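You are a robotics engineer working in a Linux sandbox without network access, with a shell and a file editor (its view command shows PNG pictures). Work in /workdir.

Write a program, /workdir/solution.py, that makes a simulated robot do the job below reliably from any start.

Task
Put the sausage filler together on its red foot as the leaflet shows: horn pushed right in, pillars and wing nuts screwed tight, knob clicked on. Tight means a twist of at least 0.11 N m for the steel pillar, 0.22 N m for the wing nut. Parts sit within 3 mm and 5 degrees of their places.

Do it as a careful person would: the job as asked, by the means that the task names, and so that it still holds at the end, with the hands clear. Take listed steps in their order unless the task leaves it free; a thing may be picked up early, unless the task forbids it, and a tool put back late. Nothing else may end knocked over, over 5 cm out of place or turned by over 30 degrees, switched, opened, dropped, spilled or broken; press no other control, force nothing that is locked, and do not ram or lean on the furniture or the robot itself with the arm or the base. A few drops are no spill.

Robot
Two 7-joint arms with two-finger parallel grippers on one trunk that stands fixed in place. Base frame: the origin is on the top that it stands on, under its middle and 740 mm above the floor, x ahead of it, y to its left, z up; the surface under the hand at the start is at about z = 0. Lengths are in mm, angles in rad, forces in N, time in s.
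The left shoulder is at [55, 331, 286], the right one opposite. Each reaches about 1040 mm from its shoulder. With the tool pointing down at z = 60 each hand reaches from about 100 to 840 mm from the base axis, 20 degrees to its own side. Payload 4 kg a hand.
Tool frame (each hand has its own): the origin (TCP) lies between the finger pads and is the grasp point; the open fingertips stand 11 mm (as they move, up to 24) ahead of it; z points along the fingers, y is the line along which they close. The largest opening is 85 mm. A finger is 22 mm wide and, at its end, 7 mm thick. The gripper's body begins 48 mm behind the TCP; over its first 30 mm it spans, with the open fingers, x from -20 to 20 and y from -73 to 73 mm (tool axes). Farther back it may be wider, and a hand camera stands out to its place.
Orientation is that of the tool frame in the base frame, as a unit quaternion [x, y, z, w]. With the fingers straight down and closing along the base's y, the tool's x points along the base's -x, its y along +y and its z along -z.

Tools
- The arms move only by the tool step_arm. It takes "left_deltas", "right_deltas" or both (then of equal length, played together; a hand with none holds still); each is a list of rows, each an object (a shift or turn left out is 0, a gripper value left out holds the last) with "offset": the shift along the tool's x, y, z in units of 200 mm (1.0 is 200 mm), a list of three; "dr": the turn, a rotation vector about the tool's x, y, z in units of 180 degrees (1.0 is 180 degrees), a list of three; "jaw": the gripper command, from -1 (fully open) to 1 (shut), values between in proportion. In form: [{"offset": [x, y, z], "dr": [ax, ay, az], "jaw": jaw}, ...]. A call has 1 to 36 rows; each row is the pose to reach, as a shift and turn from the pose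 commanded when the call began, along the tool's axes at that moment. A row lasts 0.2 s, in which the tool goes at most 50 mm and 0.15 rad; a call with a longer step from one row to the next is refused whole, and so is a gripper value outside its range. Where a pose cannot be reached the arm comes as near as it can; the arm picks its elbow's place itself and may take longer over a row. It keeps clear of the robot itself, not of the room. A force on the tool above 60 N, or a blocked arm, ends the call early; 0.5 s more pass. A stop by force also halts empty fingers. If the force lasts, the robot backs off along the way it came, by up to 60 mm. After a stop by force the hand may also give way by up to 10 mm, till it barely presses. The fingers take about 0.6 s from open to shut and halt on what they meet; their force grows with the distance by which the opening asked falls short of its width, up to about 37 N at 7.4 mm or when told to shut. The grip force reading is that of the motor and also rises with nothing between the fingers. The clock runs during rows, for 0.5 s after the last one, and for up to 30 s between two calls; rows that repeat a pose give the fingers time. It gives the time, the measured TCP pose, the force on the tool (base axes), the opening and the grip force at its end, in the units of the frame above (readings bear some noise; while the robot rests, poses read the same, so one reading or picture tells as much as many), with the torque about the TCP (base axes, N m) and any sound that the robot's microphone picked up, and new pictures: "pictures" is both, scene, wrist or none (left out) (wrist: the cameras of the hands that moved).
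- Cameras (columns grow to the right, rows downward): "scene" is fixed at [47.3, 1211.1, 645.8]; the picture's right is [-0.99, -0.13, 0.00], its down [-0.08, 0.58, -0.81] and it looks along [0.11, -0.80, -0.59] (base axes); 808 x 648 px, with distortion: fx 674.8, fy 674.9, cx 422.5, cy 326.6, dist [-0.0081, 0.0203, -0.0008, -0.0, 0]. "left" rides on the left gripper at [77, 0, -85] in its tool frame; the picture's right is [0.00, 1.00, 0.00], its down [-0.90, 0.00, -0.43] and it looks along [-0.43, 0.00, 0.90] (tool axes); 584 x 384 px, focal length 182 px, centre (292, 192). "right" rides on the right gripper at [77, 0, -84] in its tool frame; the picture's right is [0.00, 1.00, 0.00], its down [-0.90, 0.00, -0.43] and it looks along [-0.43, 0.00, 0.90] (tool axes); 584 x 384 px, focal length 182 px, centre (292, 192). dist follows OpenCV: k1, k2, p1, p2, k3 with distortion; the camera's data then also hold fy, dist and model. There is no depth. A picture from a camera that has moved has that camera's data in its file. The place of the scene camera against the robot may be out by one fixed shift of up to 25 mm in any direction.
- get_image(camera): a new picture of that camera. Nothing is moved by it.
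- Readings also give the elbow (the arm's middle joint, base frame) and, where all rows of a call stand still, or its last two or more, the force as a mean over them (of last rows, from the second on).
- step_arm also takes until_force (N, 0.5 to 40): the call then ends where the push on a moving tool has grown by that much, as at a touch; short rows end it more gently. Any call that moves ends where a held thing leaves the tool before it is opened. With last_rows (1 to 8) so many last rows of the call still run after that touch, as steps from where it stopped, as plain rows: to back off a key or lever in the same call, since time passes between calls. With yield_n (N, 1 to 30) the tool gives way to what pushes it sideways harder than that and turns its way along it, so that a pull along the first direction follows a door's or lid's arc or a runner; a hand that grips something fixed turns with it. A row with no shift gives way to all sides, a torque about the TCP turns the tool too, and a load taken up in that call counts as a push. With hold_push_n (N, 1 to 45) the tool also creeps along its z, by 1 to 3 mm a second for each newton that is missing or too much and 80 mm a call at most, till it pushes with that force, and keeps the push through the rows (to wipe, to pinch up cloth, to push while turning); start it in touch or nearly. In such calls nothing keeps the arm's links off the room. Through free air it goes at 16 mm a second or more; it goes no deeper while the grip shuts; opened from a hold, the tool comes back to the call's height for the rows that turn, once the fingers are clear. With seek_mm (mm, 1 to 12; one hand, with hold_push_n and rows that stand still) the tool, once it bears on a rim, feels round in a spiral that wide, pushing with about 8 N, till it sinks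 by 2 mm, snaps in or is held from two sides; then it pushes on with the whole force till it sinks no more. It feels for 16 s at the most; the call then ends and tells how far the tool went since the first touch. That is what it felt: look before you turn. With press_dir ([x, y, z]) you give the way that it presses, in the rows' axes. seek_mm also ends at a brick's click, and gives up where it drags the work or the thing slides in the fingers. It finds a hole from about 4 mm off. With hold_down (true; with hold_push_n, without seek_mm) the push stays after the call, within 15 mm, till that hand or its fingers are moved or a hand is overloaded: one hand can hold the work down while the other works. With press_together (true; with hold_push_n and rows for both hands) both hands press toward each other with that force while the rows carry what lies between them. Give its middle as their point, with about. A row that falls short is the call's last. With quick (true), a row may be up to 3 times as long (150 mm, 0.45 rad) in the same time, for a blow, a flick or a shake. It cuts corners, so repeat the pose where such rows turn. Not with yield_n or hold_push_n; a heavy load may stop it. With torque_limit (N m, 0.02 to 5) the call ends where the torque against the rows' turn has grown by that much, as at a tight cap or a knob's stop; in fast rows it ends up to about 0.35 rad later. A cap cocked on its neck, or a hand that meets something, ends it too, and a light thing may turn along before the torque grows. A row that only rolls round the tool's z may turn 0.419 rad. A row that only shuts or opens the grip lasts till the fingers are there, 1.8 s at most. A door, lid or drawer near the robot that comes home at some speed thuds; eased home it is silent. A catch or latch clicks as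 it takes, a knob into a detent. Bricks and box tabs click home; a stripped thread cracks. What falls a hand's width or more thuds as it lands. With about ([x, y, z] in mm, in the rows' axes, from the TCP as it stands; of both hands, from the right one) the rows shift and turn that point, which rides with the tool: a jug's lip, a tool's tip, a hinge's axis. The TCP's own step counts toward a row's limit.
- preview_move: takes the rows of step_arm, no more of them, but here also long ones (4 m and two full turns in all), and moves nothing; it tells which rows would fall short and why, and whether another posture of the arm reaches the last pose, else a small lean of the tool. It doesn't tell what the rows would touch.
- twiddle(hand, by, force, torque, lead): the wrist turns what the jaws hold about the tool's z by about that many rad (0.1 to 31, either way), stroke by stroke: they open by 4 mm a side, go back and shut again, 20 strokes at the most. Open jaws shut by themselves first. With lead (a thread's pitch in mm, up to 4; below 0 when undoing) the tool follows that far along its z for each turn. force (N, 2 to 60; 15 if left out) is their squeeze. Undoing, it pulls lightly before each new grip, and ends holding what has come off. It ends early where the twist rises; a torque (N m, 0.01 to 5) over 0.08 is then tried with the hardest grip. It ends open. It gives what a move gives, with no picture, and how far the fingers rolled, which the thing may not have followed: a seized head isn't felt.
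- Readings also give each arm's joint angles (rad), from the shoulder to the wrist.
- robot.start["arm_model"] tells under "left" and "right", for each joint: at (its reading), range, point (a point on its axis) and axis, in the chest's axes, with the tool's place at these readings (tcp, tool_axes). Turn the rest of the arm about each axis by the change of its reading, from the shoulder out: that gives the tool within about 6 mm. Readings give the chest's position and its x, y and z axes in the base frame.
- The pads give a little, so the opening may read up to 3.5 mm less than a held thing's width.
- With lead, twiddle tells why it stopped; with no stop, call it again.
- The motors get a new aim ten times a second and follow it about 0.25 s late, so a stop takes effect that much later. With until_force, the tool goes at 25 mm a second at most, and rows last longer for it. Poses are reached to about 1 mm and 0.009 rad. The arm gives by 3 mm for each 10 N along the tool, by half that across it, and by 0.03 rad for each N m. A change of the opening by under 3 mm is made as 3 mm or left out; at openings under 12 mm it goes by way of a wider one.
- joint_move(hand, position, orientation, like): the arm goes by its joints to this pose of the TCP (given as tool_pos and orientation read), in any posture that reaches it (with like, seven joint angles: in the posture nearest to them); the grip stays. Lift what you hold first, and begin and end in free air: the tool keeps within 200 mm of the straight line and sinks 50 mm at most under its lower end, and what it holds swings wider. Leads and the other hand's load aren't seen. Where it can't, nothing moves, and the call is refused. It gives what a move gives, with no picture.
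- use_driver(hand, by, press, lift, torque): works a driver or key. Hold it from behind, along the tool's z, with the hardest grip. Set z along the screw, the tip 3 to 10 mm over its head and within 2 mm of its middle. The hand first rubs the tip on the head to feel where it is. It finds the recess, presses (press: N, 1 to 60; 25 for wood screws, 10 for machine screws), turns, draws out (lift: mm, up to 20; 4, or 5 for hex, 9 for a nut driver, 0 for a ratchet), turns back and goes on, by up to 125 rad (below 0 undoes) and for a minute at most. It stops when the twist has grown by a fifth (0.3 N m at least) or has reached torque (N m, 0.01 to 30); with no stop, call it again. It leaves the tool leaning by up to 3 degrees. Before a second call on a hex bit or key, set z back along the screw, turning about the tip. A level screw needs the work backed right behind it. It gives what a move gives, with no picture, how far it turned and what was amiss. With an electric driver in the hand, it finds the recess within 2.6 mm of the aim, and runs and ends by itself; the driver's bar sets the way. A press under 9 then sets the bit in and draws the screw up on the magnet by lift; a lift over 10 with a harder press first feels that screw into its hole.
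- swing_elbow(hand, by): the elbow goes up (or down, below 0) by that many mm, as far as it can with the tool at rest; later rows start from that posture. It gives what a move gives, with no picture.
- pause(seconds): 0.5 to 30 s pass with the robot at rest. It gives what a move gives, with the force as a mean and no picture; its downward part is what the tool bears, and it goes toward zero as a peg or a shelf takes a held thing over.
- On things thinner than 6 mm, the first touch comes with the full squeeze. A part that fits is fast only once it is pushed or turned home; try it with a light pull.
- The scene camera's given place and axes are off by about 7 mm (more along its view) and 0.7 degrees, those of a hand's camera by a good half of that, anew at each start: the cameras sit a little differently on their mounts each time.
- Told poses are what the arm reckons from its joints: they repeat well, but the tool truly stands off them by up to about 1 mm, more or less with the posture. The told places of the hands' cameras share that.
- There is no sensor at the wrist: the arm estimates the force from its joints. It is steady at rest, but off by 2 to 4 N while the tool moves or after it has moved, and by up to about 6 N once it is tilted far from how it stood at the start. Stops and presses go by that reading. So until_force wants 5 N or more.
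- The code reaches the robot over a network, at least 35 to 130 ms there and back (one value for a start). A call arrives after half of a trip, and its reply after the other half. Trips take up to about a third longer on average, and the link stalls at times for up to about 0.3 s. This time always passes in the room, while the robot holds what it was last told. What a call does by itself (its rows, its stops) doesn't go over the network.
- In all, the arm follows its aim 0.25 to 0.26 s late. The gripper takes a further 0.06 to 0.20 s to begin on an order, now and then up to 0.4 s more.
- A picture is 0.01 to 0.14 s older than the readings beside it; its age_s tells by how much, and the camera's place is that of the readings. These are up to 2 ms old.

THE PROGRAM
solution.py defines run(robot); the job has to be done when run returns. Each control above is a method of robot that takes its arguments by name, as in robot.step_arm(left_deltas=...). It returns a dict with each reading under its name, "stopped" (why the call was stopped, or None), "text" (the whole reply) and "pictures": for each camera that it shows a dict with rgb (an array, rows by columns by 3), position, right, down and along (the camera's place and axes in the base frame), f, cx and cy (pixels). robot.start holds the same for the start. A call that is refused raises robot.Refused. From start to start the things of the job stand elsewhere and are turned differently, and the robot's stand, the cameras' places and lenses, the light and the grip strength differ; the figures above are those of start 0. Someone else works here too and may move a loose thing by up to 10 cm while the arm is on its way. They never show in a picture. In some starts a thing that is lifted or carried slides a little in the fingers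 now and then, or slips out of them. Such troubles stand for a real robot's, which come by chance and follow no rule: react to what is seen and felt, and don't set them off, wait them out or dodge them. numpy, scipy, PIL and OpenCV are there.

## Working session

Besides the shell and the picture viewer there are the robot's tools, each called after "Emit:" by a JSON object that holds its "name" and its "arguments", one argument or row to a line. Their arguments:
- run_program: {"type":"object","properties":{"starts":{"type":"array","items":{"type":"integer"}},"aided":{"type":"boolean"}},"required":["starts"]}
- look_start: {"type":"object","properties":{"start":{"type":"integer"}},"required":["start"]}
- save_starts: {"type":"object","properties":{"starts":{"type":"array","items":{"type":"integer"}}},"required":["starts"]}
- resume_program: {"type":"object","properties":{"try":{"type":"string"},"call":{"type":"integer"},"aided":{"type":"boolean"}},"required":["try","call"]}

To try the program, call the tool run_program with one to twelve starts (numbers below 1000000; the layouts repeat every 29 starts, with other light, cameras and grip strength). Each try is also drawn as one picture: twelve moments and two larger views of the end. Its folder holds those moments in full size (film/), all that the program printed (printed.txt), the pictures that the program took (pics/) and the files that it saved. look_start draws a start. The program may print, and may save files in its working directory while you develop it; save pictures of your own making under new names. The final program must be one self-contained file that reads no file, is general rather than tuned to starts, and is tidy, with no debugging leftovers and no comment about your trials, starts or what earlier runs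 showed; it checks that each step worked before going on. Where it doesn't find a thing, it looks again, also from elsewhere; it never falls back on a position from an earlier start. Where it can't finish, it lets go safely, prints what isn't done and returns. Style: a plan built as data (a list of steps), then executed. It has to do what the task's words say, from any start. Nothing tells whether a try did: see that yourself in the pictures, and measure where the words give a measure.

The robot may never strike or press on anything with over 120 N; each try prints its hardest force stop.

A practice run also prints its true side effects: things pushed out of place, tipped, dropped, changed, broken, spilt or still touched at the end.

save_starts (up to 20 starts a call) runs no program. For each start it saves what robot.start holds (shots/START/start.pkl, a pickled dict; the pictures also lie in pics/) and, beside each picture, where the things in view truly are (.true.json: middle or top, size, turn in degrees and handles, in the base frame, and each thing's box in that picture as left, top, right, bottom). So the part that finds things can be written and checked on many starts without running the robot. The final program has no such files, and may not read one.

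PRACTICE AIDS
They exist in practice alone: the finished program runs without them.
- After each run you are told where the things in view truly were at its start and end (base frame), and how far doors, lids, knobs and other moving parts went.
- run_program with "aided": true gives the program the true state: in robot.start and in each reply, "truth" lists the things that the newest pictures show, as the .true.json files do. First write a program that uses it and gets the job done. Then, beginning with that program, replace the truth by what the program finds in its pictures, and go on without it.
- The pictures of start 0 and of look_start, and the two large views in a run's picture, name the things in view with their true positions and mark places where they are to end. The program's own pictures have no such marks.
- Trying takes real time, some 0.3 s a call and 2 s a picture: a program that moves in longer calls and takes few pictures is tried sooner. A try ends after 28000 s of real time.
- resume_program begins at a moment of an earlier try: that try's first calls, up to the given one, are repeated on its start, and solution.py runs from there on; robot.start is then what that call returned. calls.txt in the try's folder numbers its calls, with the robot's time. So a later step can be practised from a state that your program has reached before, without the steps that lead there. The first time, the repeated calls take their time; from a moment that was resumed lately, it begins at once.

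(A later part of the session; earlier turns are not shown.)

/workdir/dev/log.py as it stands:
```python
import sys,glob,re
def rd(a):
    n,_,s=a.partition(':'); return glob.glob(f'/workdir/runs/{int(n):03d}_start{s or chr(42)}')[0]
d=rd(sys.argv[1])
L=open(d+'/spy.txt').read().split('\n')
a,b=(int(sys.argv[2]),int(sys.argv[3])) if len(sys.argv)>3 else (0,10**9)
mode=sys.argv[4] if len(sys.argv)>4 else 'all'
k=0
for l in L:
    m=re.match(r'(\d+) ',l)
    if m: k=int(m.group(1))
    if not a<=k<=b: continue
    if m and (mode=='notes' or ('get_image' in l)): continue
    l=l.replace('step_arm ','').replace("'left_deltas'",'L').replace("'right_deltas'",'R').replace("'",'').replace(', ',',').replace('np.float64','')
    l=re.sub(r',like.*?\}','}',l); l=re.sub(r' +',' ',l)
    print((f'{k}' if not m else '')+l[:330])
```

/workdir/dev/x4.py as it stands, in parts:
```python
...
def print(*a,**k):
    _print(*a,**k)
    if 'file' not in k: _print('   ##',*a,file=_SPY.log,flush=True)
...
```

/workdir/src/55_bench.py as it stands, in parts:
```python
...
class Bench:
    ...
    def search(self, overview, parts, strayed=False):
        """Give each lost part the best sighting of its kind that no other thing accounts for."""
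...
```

```bash
cd /workdir && cat src/10_geometry.py src/40_arm.py
```

```text
# ------------------------------------------------------------------ geometry

def wrap(angle, period=2 * PI):
    return (angle + period / 2) % period - period / 2


def turn(vector):
    return Rotation.from_rotvec(vector).as_matrix()


def turn_of(matrix):
    return Rotation.from_matrix(matrix).as_rotvec()


def heading(yaw):
    return np.array([np.cos(yaw), np.sin(yaw), 0.0])


def ring_of(radius, count):
    return [radius * heading(2 * PI * k / count) for k in range(count)]


def bearing(vector):
    return np.arctan2(vector[1], vector[0])


def length(vector):
    return np.linalg.norm(vector, axis=-1)


class Pose(namedtuple("Pose", "p R")):
    """A place p and axes R (as columns)."""

    def __matmul__(self, other):
        return Pose(self.apply(other.p), self.R @ other.R)

    def apply(self, points):
        return np.asarray(points, float) @ self.R.T + self.p

    def inverse(self):
        return Pose(-self.p @ self.R, self.R.T)

    def moved(self, shift):
        return Pose(self.p + shift, self.R)

    def at_height(self, z):
        return self.moved((z - self.p[2]) * Z)

    def nudged(self, change, about=(0, 0, 0)):
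        """Shifted by change[:3], and turned by change[3:] about a point of its own."""
        R = turn(change[3:]) @ self.R
        return Pose(self.apply(about) + change[:3] - R @ about, R)

    @property
    def stands(self):
        """Whether its z is more or less plumb."""
        return abs(self.R[2, 2]) > 0.8

    @property
    def yaw(self):
        return np.arctan2(-self.R[0, 1], self.R[1, 1])


def spun(pose, count):
    """The pose in so many positions round its own z."""
    return [pose @ upright(0, 0, 0, 2 * PI * k / count) for k in range(count)]


def upright(x, y, z=0.0, yaw=0.0):
    return Pose(np.array([x, y, z], float), turn(yaw * Z))


def pointing_down(yaw, tilt=0.0):
    """Tool axes whose camera faces along yaw; a tilt swings the fingers to the camera's side."""
    return turn(yaw * Z) @ np.diag([-1.0, 1.0, -1.0]) @ turn(tilt * Y)


class Solid:
    """A convex piece between two polygons, with sample points along its edges."""

    def __init__(self, lower, upper, outlined=True, opaque=True):
        self.corners = np.vstack([lower, upper])
        self.planes = np.unique(ConvexHull(self.corners).equations.round(5), axis=0)
        self.outlined, self.opaque = outlined, opaque

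    def edges(self, spacing):
        """Rows of point, direction and the normals of the two faces that meet there."""
        lower, upper = np.split(self.corners, 2)
        pairs = [(lower, np.roll(lower, 1, 0)), (upper, np.roll(upper, 1, 0)), (lower, upper)]
        for starts, ends in pairs if self.opaque else pairs[1:2]:
            for a, b in zip(starts, ends):
                touching = np.abs(self.planes @ np.append((a + b) / 2, 1)) < 0.01
                faces = self.planes[touching, :3]
                other = faces[np.argmin(faces @ faces[0])]
                normals = (faces[0], other) if self.opaque else (self.top, self.top)
                count = max(1, round(length(b - a) / spacing))
                for t in (np.arange(count) + 0.5) / count:
                    yield np.r_[a + t * (b - a), (b - a) / length(b - a), *normals]

    @property
    def top(self):
        lower, upper = np.split(self.corners, 2)
        axis = upper.mean(0) - lower.mean(0)
        return axis / length(axis)

    def hides(self, points, eye):
        """Which of the points lie behind or inside this piece, as seen from the eye."""
        depth = points @ self.planes[:, :3].T + self.planes[:, 3] + 0.4
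        slope = (eye - points) @ self.planes[:, :3].T
        share = -depth / np.where(np.abs(slope) < 1e-9, 1e-9, slope)
        enters = np.where(slope < 0, share, 0).max(1)
        leaves = np.where(slope >= 0, share, 1).min(1)
        return enters < leaves


def rod(radius, start, end, end_radius=None, sides=32, at=(0, 0), along=Z, **options):
    """A cylinder, cone or prism; along=X lays it down, and at is then (y, z)."""
    angles = 2 * PI * np.arange(sides) / sides
    ring = np.c_[np.cos(angles), np.sin(angles)]
    order = [0, 1, 2] if along is Z else [2, 0, 1]
    ends = [(radius, start), (end_radius or radius, end)]
    return Solid(*[np.c_[r * ring + at, np.full(sides, h)][:, order] for r, h in ends], **options)


def hole(radius, height, **options):
    return rod(radius, height - 1, height, opaque=False, **options)


def box(xs, ys, zs, **options):
    outline = [(xs[0], ys[0]), (xs[1], ys[0]), (xs[1], ys[1]), (xs[0], ys[1])]
    return Solid(*[np.array([(x, y, z) for x, y in outline], float) for z in zs], **options)


class Shape:
    """A thing made of convex pieces; of a smooth one only the contour shows."""

    def __init__(self, *solids, spacing=2.5, smooth=False):
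        self.solids, self.spacing, self.smooth = solids, spacing, smooth

    @cached_property
    def edges(self):
        return np.array([row for solid in self.solids if solid.outlined
                         for row in solid.edges(self.spacing)])

    @cached_property
    def corners(self):
        return np.vstack([solid.corners for solid in self.solids])

    @cached_property
    def middle(self):
        return (self.corners.min(0) + self.corners.max(0)) / 2

    def holds(self, point, margin):
        return any((solid.planes @ np.append(point, 1)).max() < margin for solid in self.solids)

    def hides(self, points, eye):
        return np.any([solid.hides(points, eye) for solid in self.solids if solid.opaque], axis=0)

    def outline(self, eye):
        """Points and directions of the edges that show from the eye, in the shape's own axes."""
        points, directions, first, second = np.split(self.edges, 4, axis=1)
        facing = [((eye - points) * normal).sum(1) > 0 for normal in (first, second)]
        cosine = (first * second).sum(1)
        sharp = (cosine < 0.8) | (cosine > 0.9999)
        shows = (facing[0] ^ facing[1]) | (sharp & facing[0])
        beyond = self.smooth * (points[shows] - eye)
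        shows[shows] = ~self.hides(points[shows] + beyond, eye)
        return points[shows], directions[shows]


def paint(image, pixels, value):
    """Fill the convex hull of the pixels."""
    cv2.fillConvexPoly(image, cv2.convexHull(pixels.round().astype(np.int32)), np.atleast_1d(value).astype(float).tolist())


def warp(image, homography, size):
    return cv2.warpPerspective(image, homography, size, flags=cv2.INTER_LINEAR | cv2.WARP_INVERSE_MAP)


def grow(image, radius):
    size = 2 * round(radius) + 1
    return cv2.dilate(image, cv2.getStructuringElement(cv2.MORPH_ELLIPSE, (size, size)))
# ------------------------------------------------------------------ the arms

ROW_SHIFT, ROW_TURN, ROWS_PER_CALL = 45.0, 0.135, 36
LONGEST_LEG = 1.2
WIDEST = 85.0
UPPER_ARM, FOREARM, WRIST_BEHIND = 421.0, 314.5, 310.0
JOINTS_LOW = np.array([-2.2, -2.0, -1, 0.3, -2.5, 0.2, -2.9])
JOINTS_HIGH = np.array([1.55, 2.0, 1, 2.46, 2.5, 1.97, 2.9])
HALF_TURN = np.array([-0.55, 0, 0, 0, 0, 0, 2.8])  # how the left arm's joints share a clockwise half turn of the tool
HIGH, OPEN_TABLE = 320.0, 230.0


class Trouble(Exception):
    """A move or a check that did not work out."""


class Hindrance(Trouble):
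    """A move that the arm would not or could not make."""


class Absence(Trouble):
    """A part that is felt not to be on its seat."""


def line(start, end, shift=ROW_SHIFT, angle=ROW_TURN, about=(0, 0, 0)):
    """Poses along the straight way from start to end."""
    change = np.r_[end.apply(about) - start.apply(about), turn_of(end.R @ start.R.T)]
    count = int(1 + max(length(change[:3]) / shift, length(change[3:]) / angle))
    return [start.nudged(change * (k + 1) / count, np.asarray(about, float)) for k in range(count)]


class Rig:
    """The robot with its newest readings."""

    def __init__(self, robot):
        self.robot, self.readings, self.snaps = robot, robot.start, 0
        self.arms = [Arm(self, side) for side in ("left", "right")]

    def call(self, control, **arguments):
        try:
            reply = getattr(self.robot, control)(**arguments)
        except self.robot.Refused as refusal:
            raise Hindrance(f"{control} was refused: {refusal}") from refusal
        if "left_tool_pos" in reply:
            self.readings = reply
        self.snaps += "snap" in reply["text"].partition("heard:")[2]
        if "left the tool" in reply["text"]:
            raise Trouble("the part slipped out of the fingers")
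        return reply


class Arm:
    def __init__(self, rig, side):
        self.rig, self.side, self.lens = rig, side, Lens()
        self.shoulder = np.r_[rig.readings["arm_model"][side]["point"][0][:2], 0] + rig.readings["chest position"]
        self.outward = np.sign(self.shoulder[1])

    def reading(self, name):
        return np.array(self.rig.readings[f"{self.side}_{name}"], float)

    @property
    def pose(self):
        return Pose(self.reading("tool_pos"), Rotation.from_quat(self.reading("orientation")).as_matrix())

    @property
    def opening(self):
        return float(self.reading("width"))

    @property
    def sag(self):
        """Height to spare for the dip that the tool makes while the elbow comes back on top."""
        return 30 * abs(self.reading("joint angles")[2])

    def joints(self, pose):
        """The joint angles at this pose with the elbow on top; the right arm's mirror the left arm's."""
        wrist = pose.p - WRIST_BEHIND * pose.R[:, 2] - self.shoulder
        elbow = np.arccos(np.clip((wrist @ wrist - UPPER_ARM ** 2 - FOREARM ** 2) / (2 * UPPER_ARM * FOREARM), -1, 1))
        lean = np.arctan2(length(wrist[:2]), wrist[2]) - bearing(UPPER_ARM * X + FOREARM * heading(elbow))
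        rest = (turn(bearing(wrist) * Z) @ turn((lean + elbow) * Y)).T @ pose.R
        left = [-bearing(wrist), lean, 0, elbow, bearing(rest[:, 2]), np.arccos(min(rest[2, 2], 1)), -bearing(rest[2])]
        return left * self.outward ** np.arange(1, 8)

    def pose_at(self, joints):
        """The tool's pose at these joint angles, with the elbow on top."""
        swing, lean, _, elbow, twist, bend, roll = joints * self.outward ** np.arange(1, 8)
        upper, lower = [turn(-swing * Z) @ turn(angle * Y) for angle in (lean, lean + elbow)]
        R = lower @ turn(twist * Z) @ turn(bend * Y) @ turn((roll + PI) * Z)
        return Pose(self.shoulder + (UPPER_ARM * upper + FOREARM * lower + WRIST_BEHIND * R)[:, 2], R)

    def way(self, start, end, count=30):
        """The poses through which the tool passes when the joints go evenly from start to end."""
        first, last = self.joints(start), self.joints(end)
        first[6] = self.reading("joint angles")[6]
        return [self.pose_at(joints) for joints in np.linspace(first, last, count)]

    def slack(self, pose, screwing=False):
        """How far the joints stay from their limits between this pose and high above it."""
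        joints = [self.joints(pose), self.joints(pose.at_height(HIGH))]
        joints.append(joints[0] + screwing * self.outward * HALF_TURN)
        return min((joints - JOINTS_LOW).min(), (JOINTS_HIGH - joints).min())

    def perch(self, point, roll=0.0):
        """A high and easy pose from which the hand looks down on the point."""
        way = np.maximum(point, (OPEN_TABLE, -np.inf, 0)) - self.shoulder
        azimuth = self.outward * np.clip(self.outward * bearing(way), -1.1, 1.4)
        place = self.shoulder + np.clip(length(way[:2]), 270, 570) * heading(azimuth)
        return Pose(place, pointing_down(azimuth + PI + roll)).at_height(HIGH)

    def rows(self, poses, opening=None):
        jaw = {} if opening is None else {"jaw": float(np.clip(1 - 2 * opening / WIDEST, -1, 1))}
        steps = [self.pose.inverse() @ pose for pose in poses]
        return {f"{self.side}_deltas": [
            {"offset": (step.p / 200).tolist(), "dr": (turn_of(step.R) / PI).tolist(), **jaw} for step in steps]}

    def play(self, poses, opening=None, **options):
        """Follow the poses; tells whether something ended the move early."""
        for first in range(0, len(poses), ROWS_PER_CALL):
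            some = poses[first:first + ROWS_PER_CALL]
            reply = self.rig.call("step_arm", **self.rows(some, opening), **options)
            if reply["stopped"]:
                return True
            if "out of reach" in reply["text"] and length(self.pose.p - some[-1].p) > 6:
                raise Hindrance(f"the {self.side} arm does not reach {some[-1].p.round()}")
        return False

    def move(self, goal, opening=None):
        """Go straight to the goal; a hand that starts under load needs a second go."""
        for _ in range(2):
            if self.play(line(self.pose, goal), opening):
                break
            if length(self.pose.p - goal.p) < 6:
                return
        raise Trouble(f"the {self.side} hand was held up at {self.pose.p.round()}")

    def follow(self, stops):
        """Go straight from each of these poses to the next."""
        legs = [(start, end) for start, end in pairwise([self.pose, *stops]) if not np.allclose(start.p, end.p)]
        if self.play([row for start, end in legs for row in line(start, end, 35)]):
            raise Trouble(f"the {self.side} hand was held up at {self.pose.p.round()}")

    def rise(self, height):
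        """Go straight up, and on by the joints if the posture that the arm has come into does not allow that."""
        goal = self.pose.at_height(height)
        try:
            self.move(goal)
        except Hindrance:
            self.swing(goal)

    def feel(self, goal, force, pace=2.0):
        """Go slowly towards the goal, and tell whether a touch came first."""
        return self.play(line(self.pose, goal, pace), until_force=force)

    def swing(self, goal):
        """Go by the joints, which also brings the elbow back on top; in legs that stay near a straight line."""
        legs = 1 + int(abs(self.joints(goal)[0] - self.joints(self.pose)[0]) / LONGEST_LEG)
        for pose in self.way(self.pose, goal, legs + 1)[1:]:
            try:
                stopped = self.rig.call("joint_move", hand=self.side, like=self.joints(pose).tolist(),
                                        position=pose.p.tolist(),
                                        orientation=Rotation.from_matrix(pose.R).as_quat().tolist())["stopped"]
            except Hindrance:
                stopped = self.follow(self.way(self.pose, pose)[1:])
            if stopped or length(self.pose.p - pose.p) > 15:
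                raise Trouble(f"the {self.side} arm was held up at {self.pose.p.round()}")

    def spin(self, angle, **options):
        """Roll the tool, anticlockwise from above."""
        count = int(1 + abs(angle) / ROW_TURN)
        return self.play([self.pose @ upright(0, 0, 0, -angle * (k + 1) / count) for k in range(count)], **options)

    def grip(self, opening):
        self.play([self.pose], opening)

    def look(self):
        picture = self.rig.call("get_image", camera=self.side)["pictures"][self.side]
        return View(picture, self.lens, self.pose, self.opening)
```

```bash
cd /workdir && python3 dev/log.py 61:100 225 300 | cut -c1-250 | head -120
```

```text
225 677.7 {R: 1} p=[328.7,-366.6,72.6] F=[1.7,3.1,-0.6] T=[-0.44,0.41,0.39] w=16.8 g=0.0 q=-0.25,0.43,-0.04,2.29,-0.10,0.52,2.67 
226 # confirm ring n=1 sup=0.70 moved [0.9 1.04 0. ] err [0.06 0.27 0. ] yaw -45.0/-164.0 tilt 0.0/0 z0 [0.0,8.0]
227 680.2 {R: 9,until_force: 9} p=[329.1,-365.0,31.3] F=[-0.3,0.0,0.9] T=[-0.1,0.11,0.29] w=16.8 g=0.0 q=-0.26,0.56,-0.06,2.32,-0.11,0.38,2.67 
227 # feel False short [-0.06 -0.06 0.12] 
228 681.0 {R: 1} p=[329.2,-365.2,27.8] F=[-0.6,0.8,0.8] T=[-0.21,0.11,0.27] w=16.8 g=0.0 q=-0.26,0.58,-0.06,2.32,-0.11,0.36,2.67 
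229 682.2 {R: 1} p=[328.9,-365.1,27.7] F=[2.2,0.3,0.1] T=[-0.06,0.54,0.27] w=5.2 g=28.9 q=-0.25,0.57,-0.06,2.32,-0.10,0.35,2.66 
229 # > set_down 
229 # > carry_over 
230 688.6 {R: 17} p=[411.1,-168.0,96.4] F=[-0.4,-0.2,-0.2] T=[0.07,-0.02,0.2] w=5.2 g=29.1 q=0.26,0.56,-0.17,1.90,0.02,0.80,2.50 
231 690.0 joint_move {hand: right} p=[409.9,-167.6,66.6] F=[0.3,3.0,0.1] T=[-0.33,0.19,0.27] w=5.2 g=28.8 q=0.36,0.59,0.01,1.96,-0.17,0.68,2.37 
232 691.0 {R: 2} p=[426.8,-147.4,52.6] F=[-1.8,2.4,-2.2] T=[-0.38,-0.08,0.2] w=5.2 g=28.8 q=0.38,0.65,-0.01,1.89,-0.16,0.68,2.36 
233 692.0 {R: 2,until_force: 9} p=[426.9,-145.7,43.6] F=[0.0,2.7,1.0] T=[-0.43,0.16,0.27] w=5.2 g=29.6 q=0.38,0.68,-0.01,1.89,-0.15,0.66,2.36 
233 # feel False short [ 0.22 0.93 -0.1 ] [ 410.33 -168.79 15.96]
233 # > see_cargo 
234 # fit ring n=1 sup=0.47 moved [ 1.82 0.03 -0.84] err [ 0.83 -0.67 -2.03] yaw -29.5/-148.0 tilt 1.1/0 z0 [17.0,25.0]
234 # fit ring n=1 sup=0.50 moved [ 2.58 -1.41 -3.54] err [ 1.6 -2.1 -4.72] yaw -29.7/-148.0 tilt 4.4/0 z0 [17.0,25.0]
234 # fit ring n=1 sup=0.49 moved [ 2.6 -1.44 1.31] err [ 1.61 -2.13 -4.87] yaw -29.8/-148.0 tilt 4.4/0 z0 [17.0,25.0]
234 # fit ring n=1 sup=0.34 moved [ 0.78 -0.61 0.65] err [ -0.21 -1.31 -10.53] yaw -29.7/-148.0 tilt 4.9/0 z0 [17.0,25.0]
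235 695.0 {R: 23,until_force: 5} p=[426.5,-146.3,27.2] F=[-0.3,1.3,1.0] T=[-0.22,0.16,0.17] w=5.2 g=28.5 q=0.37,0.71,-0.02,1.90,-0.16,0.63,2.36 stopped in row 11 (right hand): the force on the tool changed by as much as was asked; the commanded pose 
235 # feel True short [ 1.1 0.58 28.78] [ 411.41 -169.15 -1.25]
235 # > let_go 
236 696.2 {R: 1} p=[426.5,-146.2,27.1] F=[-0.1,1.3,0.6] T=[-0.19,0.17,0.15] w=16.8 g=0.0 q=0.37,0.71,-0.02,1.90,-0.16,0.63,2.36 
236 # > take ring right tilt 0 fits True [ 410. -169.56 0. ]->[ 310.05 -129.56 55. ]
237 701.9 {R: 4} p=[426.1,-146.5,191.6] F=[0.9,-1.2,-2.9] T=[0.14,0.32,0.09] w=16.8 g=0.0 q=0.38,0.41,0.00,1.74,-0.12,1.07,2.30 
238 703.3 {R: 1} p=[426.0,-146.6,191.9] F=[0.2,0.2,-2.2] T=[-0.05,0.19,0.12] w=85.2 g=0.0 q=0.38,0.41,0.00,1.73,-0.12,1.08,2.30 
239 705.2 joint_move {hand: right} p=[429.7,-149.7,191.1] F=[-0.4,1.7,-2.2] T=[-0.27,0.04,0.11] w=85.2 g=0.1 q=0.46,0.37,0.01,1.80,-0.00,0.97,1.91 
240 # confirm ring n=1 sup=0.80 moved [0.61 1.22 0. ] err [-0.39 -0.34 0. ] yaw -45.0/-148.0 tilt 0.0/0 z0 [0.0,8.0]
241 706.7 {R: 1} p=[430.4,-147.9,191.0] F=[-0.8,1.9,-2.2] T=[-0.32,-0.08,0.13] w=16.8 g=0.0 q=0.46,0.37,0.01,1.80,-0.00,0.97,1.90 
242 711.9 {R: 23,until_force: 9} p=[430.2,-148.3,76.3] F=[-0.8,1.1,0.0] T=[-0.14,-0.03,0.24] w=16.8 g=0.1 q=0.45,0.57,-0.01,1.94,0.01,0.63,1.89 
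242 # feel False short [-0.35 0.1 -0.08] 
243 712.7 {R: 1} p=[430.4,-148.2,72.0] F=[-0.1,4.0,0.4] T=[-0.56,0.08,0.24] w=16.8 g=0.1 q=0.44,0.58,-0.01,1.94,0.01,0.62,1.89 
244 # confirm ring n=1 sup=0.68 moved [0.43 0.36 0. ] err [0.03 0.01 0. ] yaw -45.0/-148.0 tilt 0.0/0 z0 [0.0,8.0]
245 715.2 {R: 9,until_force: 9} p=[431.2,-148.4,31.8] F=[0.1,0.6,-1.0] T=[-0.05,0.19,0.23] w=16.8 g=0.0 q=0.44,0.67,-0.02,1.97,0.02,0.51,1.88 
245 # feel False short [ 0.23 -0.35 0.42] 
246 716.1 {R: 1} p=[431.3,-148.1,27.3] F=[0.1,0.9,1.9] T=[-0.15,0.18,0.27] w=16.8 g=0.0 q=0.44,0.68,-0.02,1.97,0.02,0.50,1.88 
247 717.1 {R: 1} p=[431.3,-147.9,27.4] F=[2.0,1.5,1.2] T=[-0.27,0.43,0.23] w=5.2 g=28.5 q=0.43,0.68,-0.02,1.97,0.02,0.49,1.89 
247 # > insert 
247 # > carry_over 
248 720.0 {R: 4} p=[420.5,-72.0,52.9] F=[1.1,0.2,-2.3] T=[-0.15,0.2,0.14] w=5.2 g=29.5 q=0.58,0.67,-0.04,1.85,0.04,0.63,1.87 
249 720.8 {R: 1} p=[421.6,-71.5,63.9] F=[1.2,0.8,-2.1] T=[-0.3,0.25,-0.06] w=5.2 g=28.7 q=0.58,0.65,-0.05,1.84,0.04,0.66,1.87 
250 722.2 joint_move {hand: right} p=[421.3,-71.4,97.5] F=[0.0,1.5,-2.2] T=[-0.25,0.11,-0.08] w=5.2 g=28.2 q=0.62,0.58,0.01,1.82,-0.01,0.74,1.69 
251 724.4 {R: 8} p=[330.7,-111.1,115.7] F=[1.8,2.9,-1.5] T=[-0.29,0.31,0.23] w=5.2 g=28.4 q=0.64,0.39,-0.04,2.10,0.01,0.65,1.66 
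252 725.6 {R: 3,until_force: 9} p=[330.5,-110.6,127.8] F=[1.1,2.8,-0.3] T=[-0.23,0.26,-0.08] w=5.2 g=28.6 q=0.65,0.36,-0.04,2.09,0.02,0.69,1.66 
252 # feel False short [-0.09 0.22 0.4 ] [ 310.63 -130.51 100.33]
253 726.4 {R: 1} p=[330.1,-110.7,123.0] F=[-0.9,1.5,0.4] T=[-0.09,-0.05,0.12] w=5.2 g=28.6 q=0.64,0.37,-0.04,2.10,0.01,0.68,1.66 
253 # > see_cargo 
254 # fit ring n=1 sup=0.19 moved [ 0.61 -0.55 -0.18] err [-0.5 -1.86 -0.68] yaw -45.3/-147.0 tilt 1.6/0 z0 [96.0,104.0]
254 # fit ring n=1 sup=0.45 moved [ 2.74 -2.64 -3.82] err [ 1.63 -3.95 -4.32] yaw -45.4/-147.0 tilt 3.2/0 z0 [96.0,104.0]
254 # fit ring n=1 sup=0.31 moved [-0.98 0.99 -0.12] err [-2.08 -0.32 -5.62] yaw -45.4/-147.0 tilt 4.2/0 z0 [96.0,104.0]
254 # fit ring n=1 sup=0.35 moved [ 2. -1.95 -0.41] err [ 0.9 -3.25 -10.91] yaw -45.3/-147.0 tilt 2.2/0 z0 [96.0,104.0]
255 727.4 {R: 1} p=[331.4,-110.7,117.2] F=[-1.7,3.2,-0.6] T=[-0.38,-0.09,0.19] w=5.2 g=29.1 q=0.65,0.38,-0.04,2.10,0.02,0.65,1.65 
256 728.1 {R: 1} p=[329.8,-110.2,113.3] F=[2.2,2.1,1.5] T=[-0.18,0.33,0.19] w=5.2 g=28.9 q=0.64,0.39,-0.04,2.11,0.02,0.64,1.66 
257 729.0 {R: 1} p=[330.9,-112.0,109.8] F=[0.7,0.8,0.4] T=[-0.08,0.18,0.22] w=5.2 g=28.9 q=0.64,0.40,-0.04,2.11,0.02,0.63,1.66 
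258 731.2 {R: 16,until_force: 6} p=[330.7,-111.6,98.7] F=[-0.8,1.0,1.4] T=[-0.19,0.04,0.28] w=5.2 g=28.7 q=0.64,0.43,-0.04,2.13,0.02,0.59,1.65 stopped in row 8 (right hand): the force on the tool changed by as much as was asked; the commanded pose no
258 # feel True short [ 0.11 -0.78 19.3 ] [ 310.48 -131.32 71.35]
258 # > let_go 
259 732.4 {R: 1} p=[330.7,-111.6,98.8] F=[-0.9,1.5,0.8] T=[-0.23,-0.06,0.28] w=16.8 g=0.0 q=0.64,0.43,-0.04,2.13,0.02,0.59,1.65 
260 733.8 {R: 3} p=[331.2,-111.6,190.4] F=[0.2,0.7,-1.4] T=[-0.07,0.06,0.07] w=16.8 g=0.1 q=0.62,0.25,-0.07,1.99,0.02,0.90,1.66 
261 735.2 {R: 1} p=[330.5,-110.8,190.7] F=[0.2,1.3,-2.3] T=[-0.14,0.03,0.06] w=84.8 g=0.0 q=0.62,0.25,-0.07,1.99,0.02,0.91,1.66 
262 736.2 joint_move {hand: right} p=[310.6,-130.2,188.9] F=[0.7,1.2,-0.1] T=[-0.14,0.27,-0.05] w=84.8 g=0.1 q=0.60,0.19,-0.07,2.07,0.01,0.88,1.67 
263 737.5 {R: 1} p=[310.4,-130.8,188.8] F=[-0.7,2.4,1.5] T=[-0.36,0.03,-0.01] w=46.0 g=0.0 q=0.61,0.19,-0.07,2.08,0.02,0.87,1.66 
264 741.3 {R: 16,until_force: 9} p=[309.9,-130.9,113.3] F=[0.3,2.2,0.6] T=[-0.33,0.16,0.16] w=46.0 g=0.1 q=0.63,0.35,-0.04,2.19,0.02,0.61,1.67 
264 # feel False short [-0.57 -0.32 0.39] 
265 742.1 {R: 1} p=[310.5,-130.3,108.8] F=[1.2,1.0,1.0] T=[-0.17,0.26,0.18] w=46.0 g=0.0 q=0.65,0.36,-0.03,2.20,0.03,0.59,1.65 
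266 743.8 {R: 13,until_force: 6} p=[310.2,-130.5,103.0] F=[-1.7,2.3,2.2] T=[-0.24,0.29,0.09] w=46.4 g=0.5 q=0.64,0.37,-0.04,2.20,0.03,0.57,1.65 stopped in row 5 (right hand): the force on the tool changed by as much as was asked; the commanded pose n
266 # feel True short [-0.27 0.08 20.09] 
267 745.6 {R: 6,hold_push_n: 9} p=[310.4,-130.5,102.5] F=[-2.4,1.6,8.8] T=[-0.24,0.56,0.13] w=46.8 g=2.3 q=0.63,0.37,-0.04,2.21,0.02,0.56,1.66 
268 747.4 {R: 6,hold_push_n: 9} p=[310.8,-129.6,101.0] F=[-1.6,0.6,8.9] T=[-0.1,0.54,0.14] w=51.6 g=2.3 q=0.64,0.38,-0.04,2.21,0.03,0.56,1.65 
269 749.2 {R: 6,hold_push_n: 9} p=[309.2,-131.9,98.1] F=[-3.5,0.4,10.1] T=[-0.22,0.46,0.17] w=57.6 g=4.2 q=0.64,0.38,-0.04,2.22,0.03,0.54,1.64 
270 751.1 {R: 1} p=[309.8,-131.2,99.5] F=[0.8,2.1,-1.7] T=[-0.16,0.25,0.13] w=66.0 g=0.2 q=0.64,0.38,-0.04,2.21,0.03,0.55,1.64 
271 752.3 {R: 3} p=[310.1,-132.9,185.7] F=[0.5,3.1,-3.5] T=[-0.43,0.2,0.07] w=66.0 g=0.2 q=0.61,0.19,-0.06,2.09,0.02,0.86,1.66 
272 753.3 {R: 1} p=[310.3,-132.7,185.4] F=[0.5,1.1,-2.6] T=[-0.19,0.22,0.12] w=84.8 g=0.0 q=0.61,0.19,-0.06,2.09,0.02,0.86,1.66 
273 758.6 joint_move {hand: right} p=[310.6,-130.7,188.9] F=[1.9,2.1,-1.6] T=[-0.34,0.37,0.17] w=84.8 g=0.1 q=0.68,0.19,0.01,2.08,0.00,0.88,0.11 
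274 759.9 {R: 1} p=[310.4,-130.6,189.0] F=[1.4,3.5,-1.1] T=[-0.55,0.35,0.19] w=46.0 g=0.0 q=0.67,0.19,0.01,2.07,-0.01,0.88,0.12 
275 763.7 {R: 16,until_force: 9} p=[310.5,-130.6,113.3] F=[0.5,-0.1,0.0] T=[-0.08,0.2,0.25] w=46.0 g=0.1 q=0.66,0.35,-0.00,2.20,-0.01,0.60,0.12 
275 # feel False short [ 0.03 -0.02 0.39] 
276 764.5 {R: 1} p=[310.8,-129.9,108.8] F=[0.9,-0.2,3.7] T=[-0.1,0.23,0.24] w=46.0 g=0.1 q=0.68,0.35,0.00,2.20,0.01,0.58,0.10 
277 766.3 {R: 13,until_force: 6} p=[310.3,-130.5,101.1] F=[1.2,1.3,-0.3] T=[-0.23,0.25,0.2] w=46.0 g=0.0 q=0.67,0.37,0.00,2.21,0.01,0.55,0.11 stopped in row 6 (right hand): the force on the tool changed by as much as was asked; the commanded pose now
277 # feel True short [-0.17 0.08 18.19] 
278 768.1 {R: 6,hold_push_n: 9} p=[310.5,-130.4,97.2] F=[-1.4,-0.6,8.2] T=[-0.02,0.16,0.27] w=46.4 g=1.6 q=0.66,0.39,-0.01,2.21,-0.01,0.55,0.12 
279 769.9 {R: 6,hold_push_n: 9} p=[311.4,-130.5,95.0] F=[-0.3,0.6,7.9] T=[-0.29,0.17,0.27] w=52.0 g=1.2 q=0.67,0.39,0.00,2.22,0.00,0.53,0.11 
280 771.7 {R: 6,hold_push_n: 9} p=[310.3,-131.3,87.4] F=[2.7,-2.3,6.7] T=[-0.2,0.16,0.34] w=55.6 g=2.7 q=0.68,0.41,0.00,2.23,0.01,0.51,0.10 
281 773.1 {R: 1} p=[310.2,-131.4,87.3] F=[0.8,2.1,0.5] T=[-0.25,0.1,0.27] w=66.5 g=0.0 q=0.67,0.41,0.00,2.23,0.01,0.51,0.11 
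282 774.4 {R: 3} p=[309.9,-131.2,188.2] F=[1.0,2.1,-2.6] T=[-0.41,0.3,0.11] w=66.8 g=0.0 q=0.66,0.18,-0.01,2.08,0.00,0.87,0.11 
283 775.4 {R: 1} p=[310.0,-131.1,188.1] F=[0.5,1.0,-1.6] T=[-0.26,0.22,0.17] w=85.2 g=0.1 q=0.66,0.19,-0.01,2.08,0.00,0.87,0.12 
284 780.7 joint_move {hand: right} p=[310.4,-130.5,189.3] F=[1.6,1.4,-2.5] T=[-0.03,0.27,0.17] w=85.2 g=0.0 q=0.62,0.19,-0.06,2.08,0.02,0.88,1.67 
285 782.0 {R: 1} p=[310.4,-130.5,189.3] F=[1.6,1.2,-2.6] T=[-0.01,0.27,0.18] w=46.4 g=0.0 q=0.62,0.19,-0.06,2.08,0.02,0.88,1.67 
286 785.8 {R: 16,until_force: 9} p=[309.8,-130.6,112.8] F=[0.1,1.8,-0.3] T=[-0.32,0.03,0.21] w=46.4 g=0.1 q=0.65,0.35,-0.02,2.19,0.01,0.60,1.68 
286 # feel False short [-0.67 -0.02 -0.11] 
287 786.6 {R: 1} p=[311.3,-130.5,108.6] F=[-1.5,2.6,0.2] T=[-0.41,-0.17,0.21] w=46.4 g=0.0 q=0.65,0.36,-0.02,2.20,0.02,0.58,1.66 
288 789.1 {R: 13,until_force: 6} p=[310.5,-130.4,96.0] F=[-0.2,0.7,0.5] T=[0.03,-0.05,0.2] w=46.4 g=0.8 q=0.65,0.39,-0.02,2.22,0.02,0.54,1.66 stopped in row 10 (right hand): the force on the tool changed by as much as was asked; the commanded pose no
288 # feel True short [ 0.03 0.18 13.09] 
289 791.0 {R: 6,hold_push_n: 16} p=[310.3,-130.8,94.8] F=[-0.2,0.7,15.7] T=[-0.4,0.55,0.14] w=48.4 g=5.2 q=0.64,0.40,-0.03,2.21,0.02,0.55,1.67 
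290 792.8 {R: 6,hold_push_n: 16} p=[310.1,-130.8,92.9] F=[-1.1,-0.5,15.7] T=[-0.26,0.76,0.19] w=54.0 g=6.9 q=0.65,0.40,-0.03,2.21,0.02,0.54,1.66 
291 794.6 {R: 6,hold_push_n: 16} p=[310.8,-131.3,80.4] F=[-1.3,-1.5,8.6] T=[-0.17,0.32,0.17] w=58.8 g=11.2 q=0.64,0.42,-0.03,2.24,0.02,0.46,1.67 
292 796.0 {R: 1} p=[310.8,-131.3,80.2] F=[-0.1,1.6,-0.2] T=[-0.11,0.12,0.14] w=66.5 g=0.1 q=0.64,0.42,-0.03,2.24,0.02,0.46,1.67 
292 # > shows_in_place 
293 797.0 {R: 2} p=[311.0,-130.2,150.9] F=[1.2,0.1,-1.1] T=[-0.03,0.18,0.02] w=66.5 g=0.1 q=0.62,0.26,-0.06,2.15,0.02,0.72,1.67 
294 798.2 {R: 1} p=[311.2,-130.2,150.7] F=[0.0,1.7,-2.2] T=[-0.3,0.04,0.03] w=85.2 g=0.0 q=0.62,0.26,-0.06,2.15,0.02,0.72,1.67 
295 # fit ring n=1 sup=0.48 moved [ 0.09 -0.25 -0.11] err [ 0.56 -0.83 -8.11] yaw -45.4/-144.0 tilt 0.7/8 z0 [58.0,76.0]
295 ## ring: done
295 # =========== STEP 4 barrel at spy call 295
295 # > take barrel left tilt 7 fits True [ 288.89 -286.25 0. ]->[ 310.05 -129.56 63. ]
296 803.8 {R: 2} p=[310.9,-130.2,210.9] F=[1.4,1.2,-2.0] T=[-0.17,0.29,-0.01] w=85.2 g=0.1 q=0.60,0.14,-0.07,2.04,0.01,0.94,1.67 
297 807.0 joint_move {hand: right} p=[518.1,-453.9,293.0] F=[-2.4,1.1,-2.3] T=[-0.18,-0.12,0.12] w=85.2 g=0.2 q=-0.27,0.41,0.00,1.39,-0.00,1.35,0.84 
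298 810.1 joint_move {hand: right} p=[266.0,-861.1,359.8] F=[1.8,1.6,-3.3] T=[-0.16,0.43,0.21] w=85.2 g=0.0 q=-1.19,0.66,0.05,0.74,-0.03,1.74,0.02 
299 813.8 joint_move {hand: left} p=[614.9,561.2,321.6] F=[1.3,2.3,-1.7] T=[-0.34,0.32,-0.11] w=84.8 g=0.0 q=-0.41,0.72,-0.02,0.77,0.01,1.62,0.04 
300 816.6 joint_move {hand: left} p=[637.7,78.5,280.9] F=[0.0,1.7,-2.1] T=[-0.33,0.08,-0.03] w=84.8 g=0.0 q=0.40,0.76,-0.02,0.81,0.00,1.49,0.07 
```

```bash
cd /workdir && cat > dev/ringbias.py <<'EOF'
import glob,re,numpy as np
def vec(s): return np.array([float(x) for x in s.replace(',',' ').split()])
for d in sorted(glob.glob('runs/0[4-9]*_start*')):
    try: L=open(d+'/spy.txt').read().split('\n')
    except: continue
    for i,l in enumerate(L):
        if '> see_cargo' in l:
            nxt=[x for x in L[i:i+4] if 'fit ring' in x]
            if not nxt or 'no truth' in nxt[0]: continue
            m=re.search(r'sup=([\d.]+) moved \[(.*?)\] err \[(.*?)\].*tilt (\S+)',nxt[0]); M,E=vec(m[2]),vec(m[3])
            f=[j for j in range(i,i-8,-1) if '# feel' in L[j]]
            if not f: continue
            c=vec(re.findall(r'\[(.*?)\]',L[f[0]])[-1]); p=vec(re.search(r' p=\[(.*?)\]',L[f[0]-1])[1])
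            u=(p-c)[:2]; r=np.linalg.norm(u); u/=r; v=np.array([-u[1],u[0]])
            e=(E-M)[:2]
            print(d[5:],f'z {c[2]:.0f} r {r:.1f} prior along {e@u:5.1f} across {e@v:5.1f} | fit along {E[:2]@u:5.1f} across {E[:2]@v:5.1f} sup {m[1]} tilt {m[4]}')
EOF
python3 dev/ringbias.py; cat dev/ringlog.py | head -30
```

```text
041_start58 z 18 r 31.1 prior along  -3.8 across   8.5 | fit along  -3.6 across   8.4 sup 0.26 tilt 4.4/1
041_start58 z 99 r 28.3 prior along  -1.1 across   0.6 | fit along  -0.5 across  -0.8 sup 0.38 tilt 0.6/1
041_start79 z 99 r 28.3 prior along  -1.4 across  15.4 | fit along  -1.2 across  14.4 sup 0.15 tilt 1.5/25
042_start79 z 16 r 28.4 prior along  -1.0 across  -3.2 | fit along  -0.2 across  -1.7 sup 0.44 tilt 0.2/6
043_start69 z 16 r 28.3 prior along   0.5 across  -0.7 | fit along   0.6 across   1.3 sup 0.23 tilt 0.7/12
043_start69 z 99 r 28.3 prior along  -0.9 across  -1.0 | fit along  -0.5 across  -0.6 sup 0.30 tilt 0.6/1
043_start79 z 16 r 28.3 prior along  -0.9 across  -0.1 | fit along  -0.1 across  -0.7 sup 0.49 tilt 1.4/0
043_start79 z 100 r 28.2 prior along  -1.3 across   0.3 | fit along  -0.3 across  -0.2 sup 0.33 tilt 0.3/0
046_start61 z 16 r 28.2 prior along  -0.5 across  -0.9 | fit along  -0.4 across   0.9 sup 0.39 tilt 1.6/6
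046_start61 z 100 r 28.3 prior along  -0.6 across  -0.4 | fit along  -0.1 across   0.6 sup 0.26 tilt 0.5/0
046_start62 z 16 r 28.4 prior along  -0.9 across  -0.5 | fit along  -0.7 across  -0.1 sup 0.48 tilt 0.9/2
046_start62 z 100 r 28.1 prior along  -1.2 across  -0.3 | fit along  -0.5 across  -1.1 sup 0.43 tilt 0.5/1
046_start88 z 17 r 28.2 prior along  -0.6 across  -1.9 | fit along  -0.5 across  -1.2 sup 0.38 tilt 1.5/8
046_start88 z 100 r 28.2 prior along  -1.6 across  -0.2 | fit along  -0.8 across  -0.8 sup 0.31 tilt 0.8/0
049_start66 z 100 r 28.2 prior along  -1.6 across  -0.6 | fit along  -0.7 across  -0.0 sup 0.37 tilt 0.8/1
051_start102 z 16 r 28.4 prior along  -0.2 across   1.1 | fit along  -0.4 across   0.7 sup 0.58 tilt 0.5/1
051_start103 z 15 r 28.3 prior along  -1.2 across  -1.8 | fit along  -0.6 across   0.6 sup 0.61 tilt 0.8/179
051_start103 z 100 r 28.2 prior along  -1.1 across   0.3 | fit along  -0.7 across  -0.5 sup 0.40 tilt 0.3/180
051_start89 z 101 r 28.4 prior along  -1.0 across   0.1 | fit along  -0.2 across  -0.7 sup 0.58 tilt 1.2/1
051_start92 z 15 r 28.2 prior along  -0.4 across   1.2 | fit along  -0.5 across  -1.4 sup 0.29 tilt 0.7/11
051_start92 z 101 r 28.2 prior along  -0.9 across   0.5 | fit along   0.0 across  -0.4 sup 0.48 tilt 0.9/0
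052_start131 z 16 r 28.5 prior along  -0.2 across  -1.1 | fit along  -0.0 across   0.2 sup 0.61 tilt 0.4/1
052_start131 z 100 r 28.1 prior along  -1.2 across   0.5 | fit along  -0.4 across   1.1 sup 0.37 tilt 0.7/0
052_start93 z 100 r 28.2 prior along  -0.7 across  -1.0 | fit along   0.3 across  -1.2 sup 0.41 tilt 0.6/1
052_start94 z 101 r 28.2 prior along  -1.6 across   1.2 | fit along  -0.6 across   0.8 sup 0.51 tilt 1.4/1
053_start118 z 100 r 28.2 prior along  -0.6 across   3.6 | fit along  -0.7 across   4.7 sup 0.32 tilt 0.7/8
053_start95 z 16 r 28.4 prior along  -0.9 across  -1.1 | fit along  -0.4 across   0.0 sup 0.47 tilt 0.7/2
053_start95 z 100 r 28.2 prior along  -1.0 across  -0.8 | fit along  -0.7 across   0.3 sup 0.24 tilt 1.0/0
053_start96 z 101 r 28.3 prior along  -1.7 across  -0.2 | fit along  -1.1 across   0.2 sup 0.38 tilt 0.5/0
061_start100 z 16 r 28.4 prior along  -1.1 across   0.4 | fit along  -0.1 across  -1.1 sup 0.47 tilt 1.1/0
061_start100 z 100 r 28.1 prior along  -1.7 across  -0.1 | fit along  -1.7 across  -1.0 sup 0.19 tilt 1.6/0
061_start97 z 16 r 28.2 prior along  -0.0 across  -1.1 | fit along   0.3 across  -1.2 sup 0.54 tilt 2.6/3
061_start99 z 100 r 28.1 prior along  -1.1 across  -0.7 | fit along  -0.3 across  -0.2 sup 0.36 tilt 0.7/0
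import re,glob,sys,numpy as np
for d in sorted(glob.glob('/workdir/runs/'+(sys.argv[1] if len(sys.argv)>1 else '0[4-9]*')+'_start*')):
    try: L=open(d+'/spy.txt').read()
    except: continue
    for blk in L.split('=========== STEP')[1:]:
        if blk.split()[1]!='ring' or '# > insert' not in blk: continue
        ins=blk.split('# > insert')[-1]
        held=re.findall(r'# fit ring n=1 sup=\S+ moved \[[^\]]*\] err (\[[^\]]*\]) yaw (\S+) tilt \S+/(\S+)',ins)[:1]
        after=ins.partition('# > let_go')[2]
        f=re.findall(r"'until_force': (\d+)\} p=\[[^,]*, [^,]*, ([\d.]+)\][^\n]* w=([\d.]+) g=([\d.]+)[^\n]*stopped",after)
        ft=lambda w:(57**2-(w/2-6.3)**2)**.5-33
        end=re.findall(r'tilt [\d.]+/(\S+) z0 (\[[^\]]*\])',after)[-1:]
        print(d.split('/')[-1].replace('_start',':'),held,' '.join(f"{F}N@{float(w):.0f}:{float(z)-ft(float(w)):.0f}" for F,z,w,g in f),end)
```

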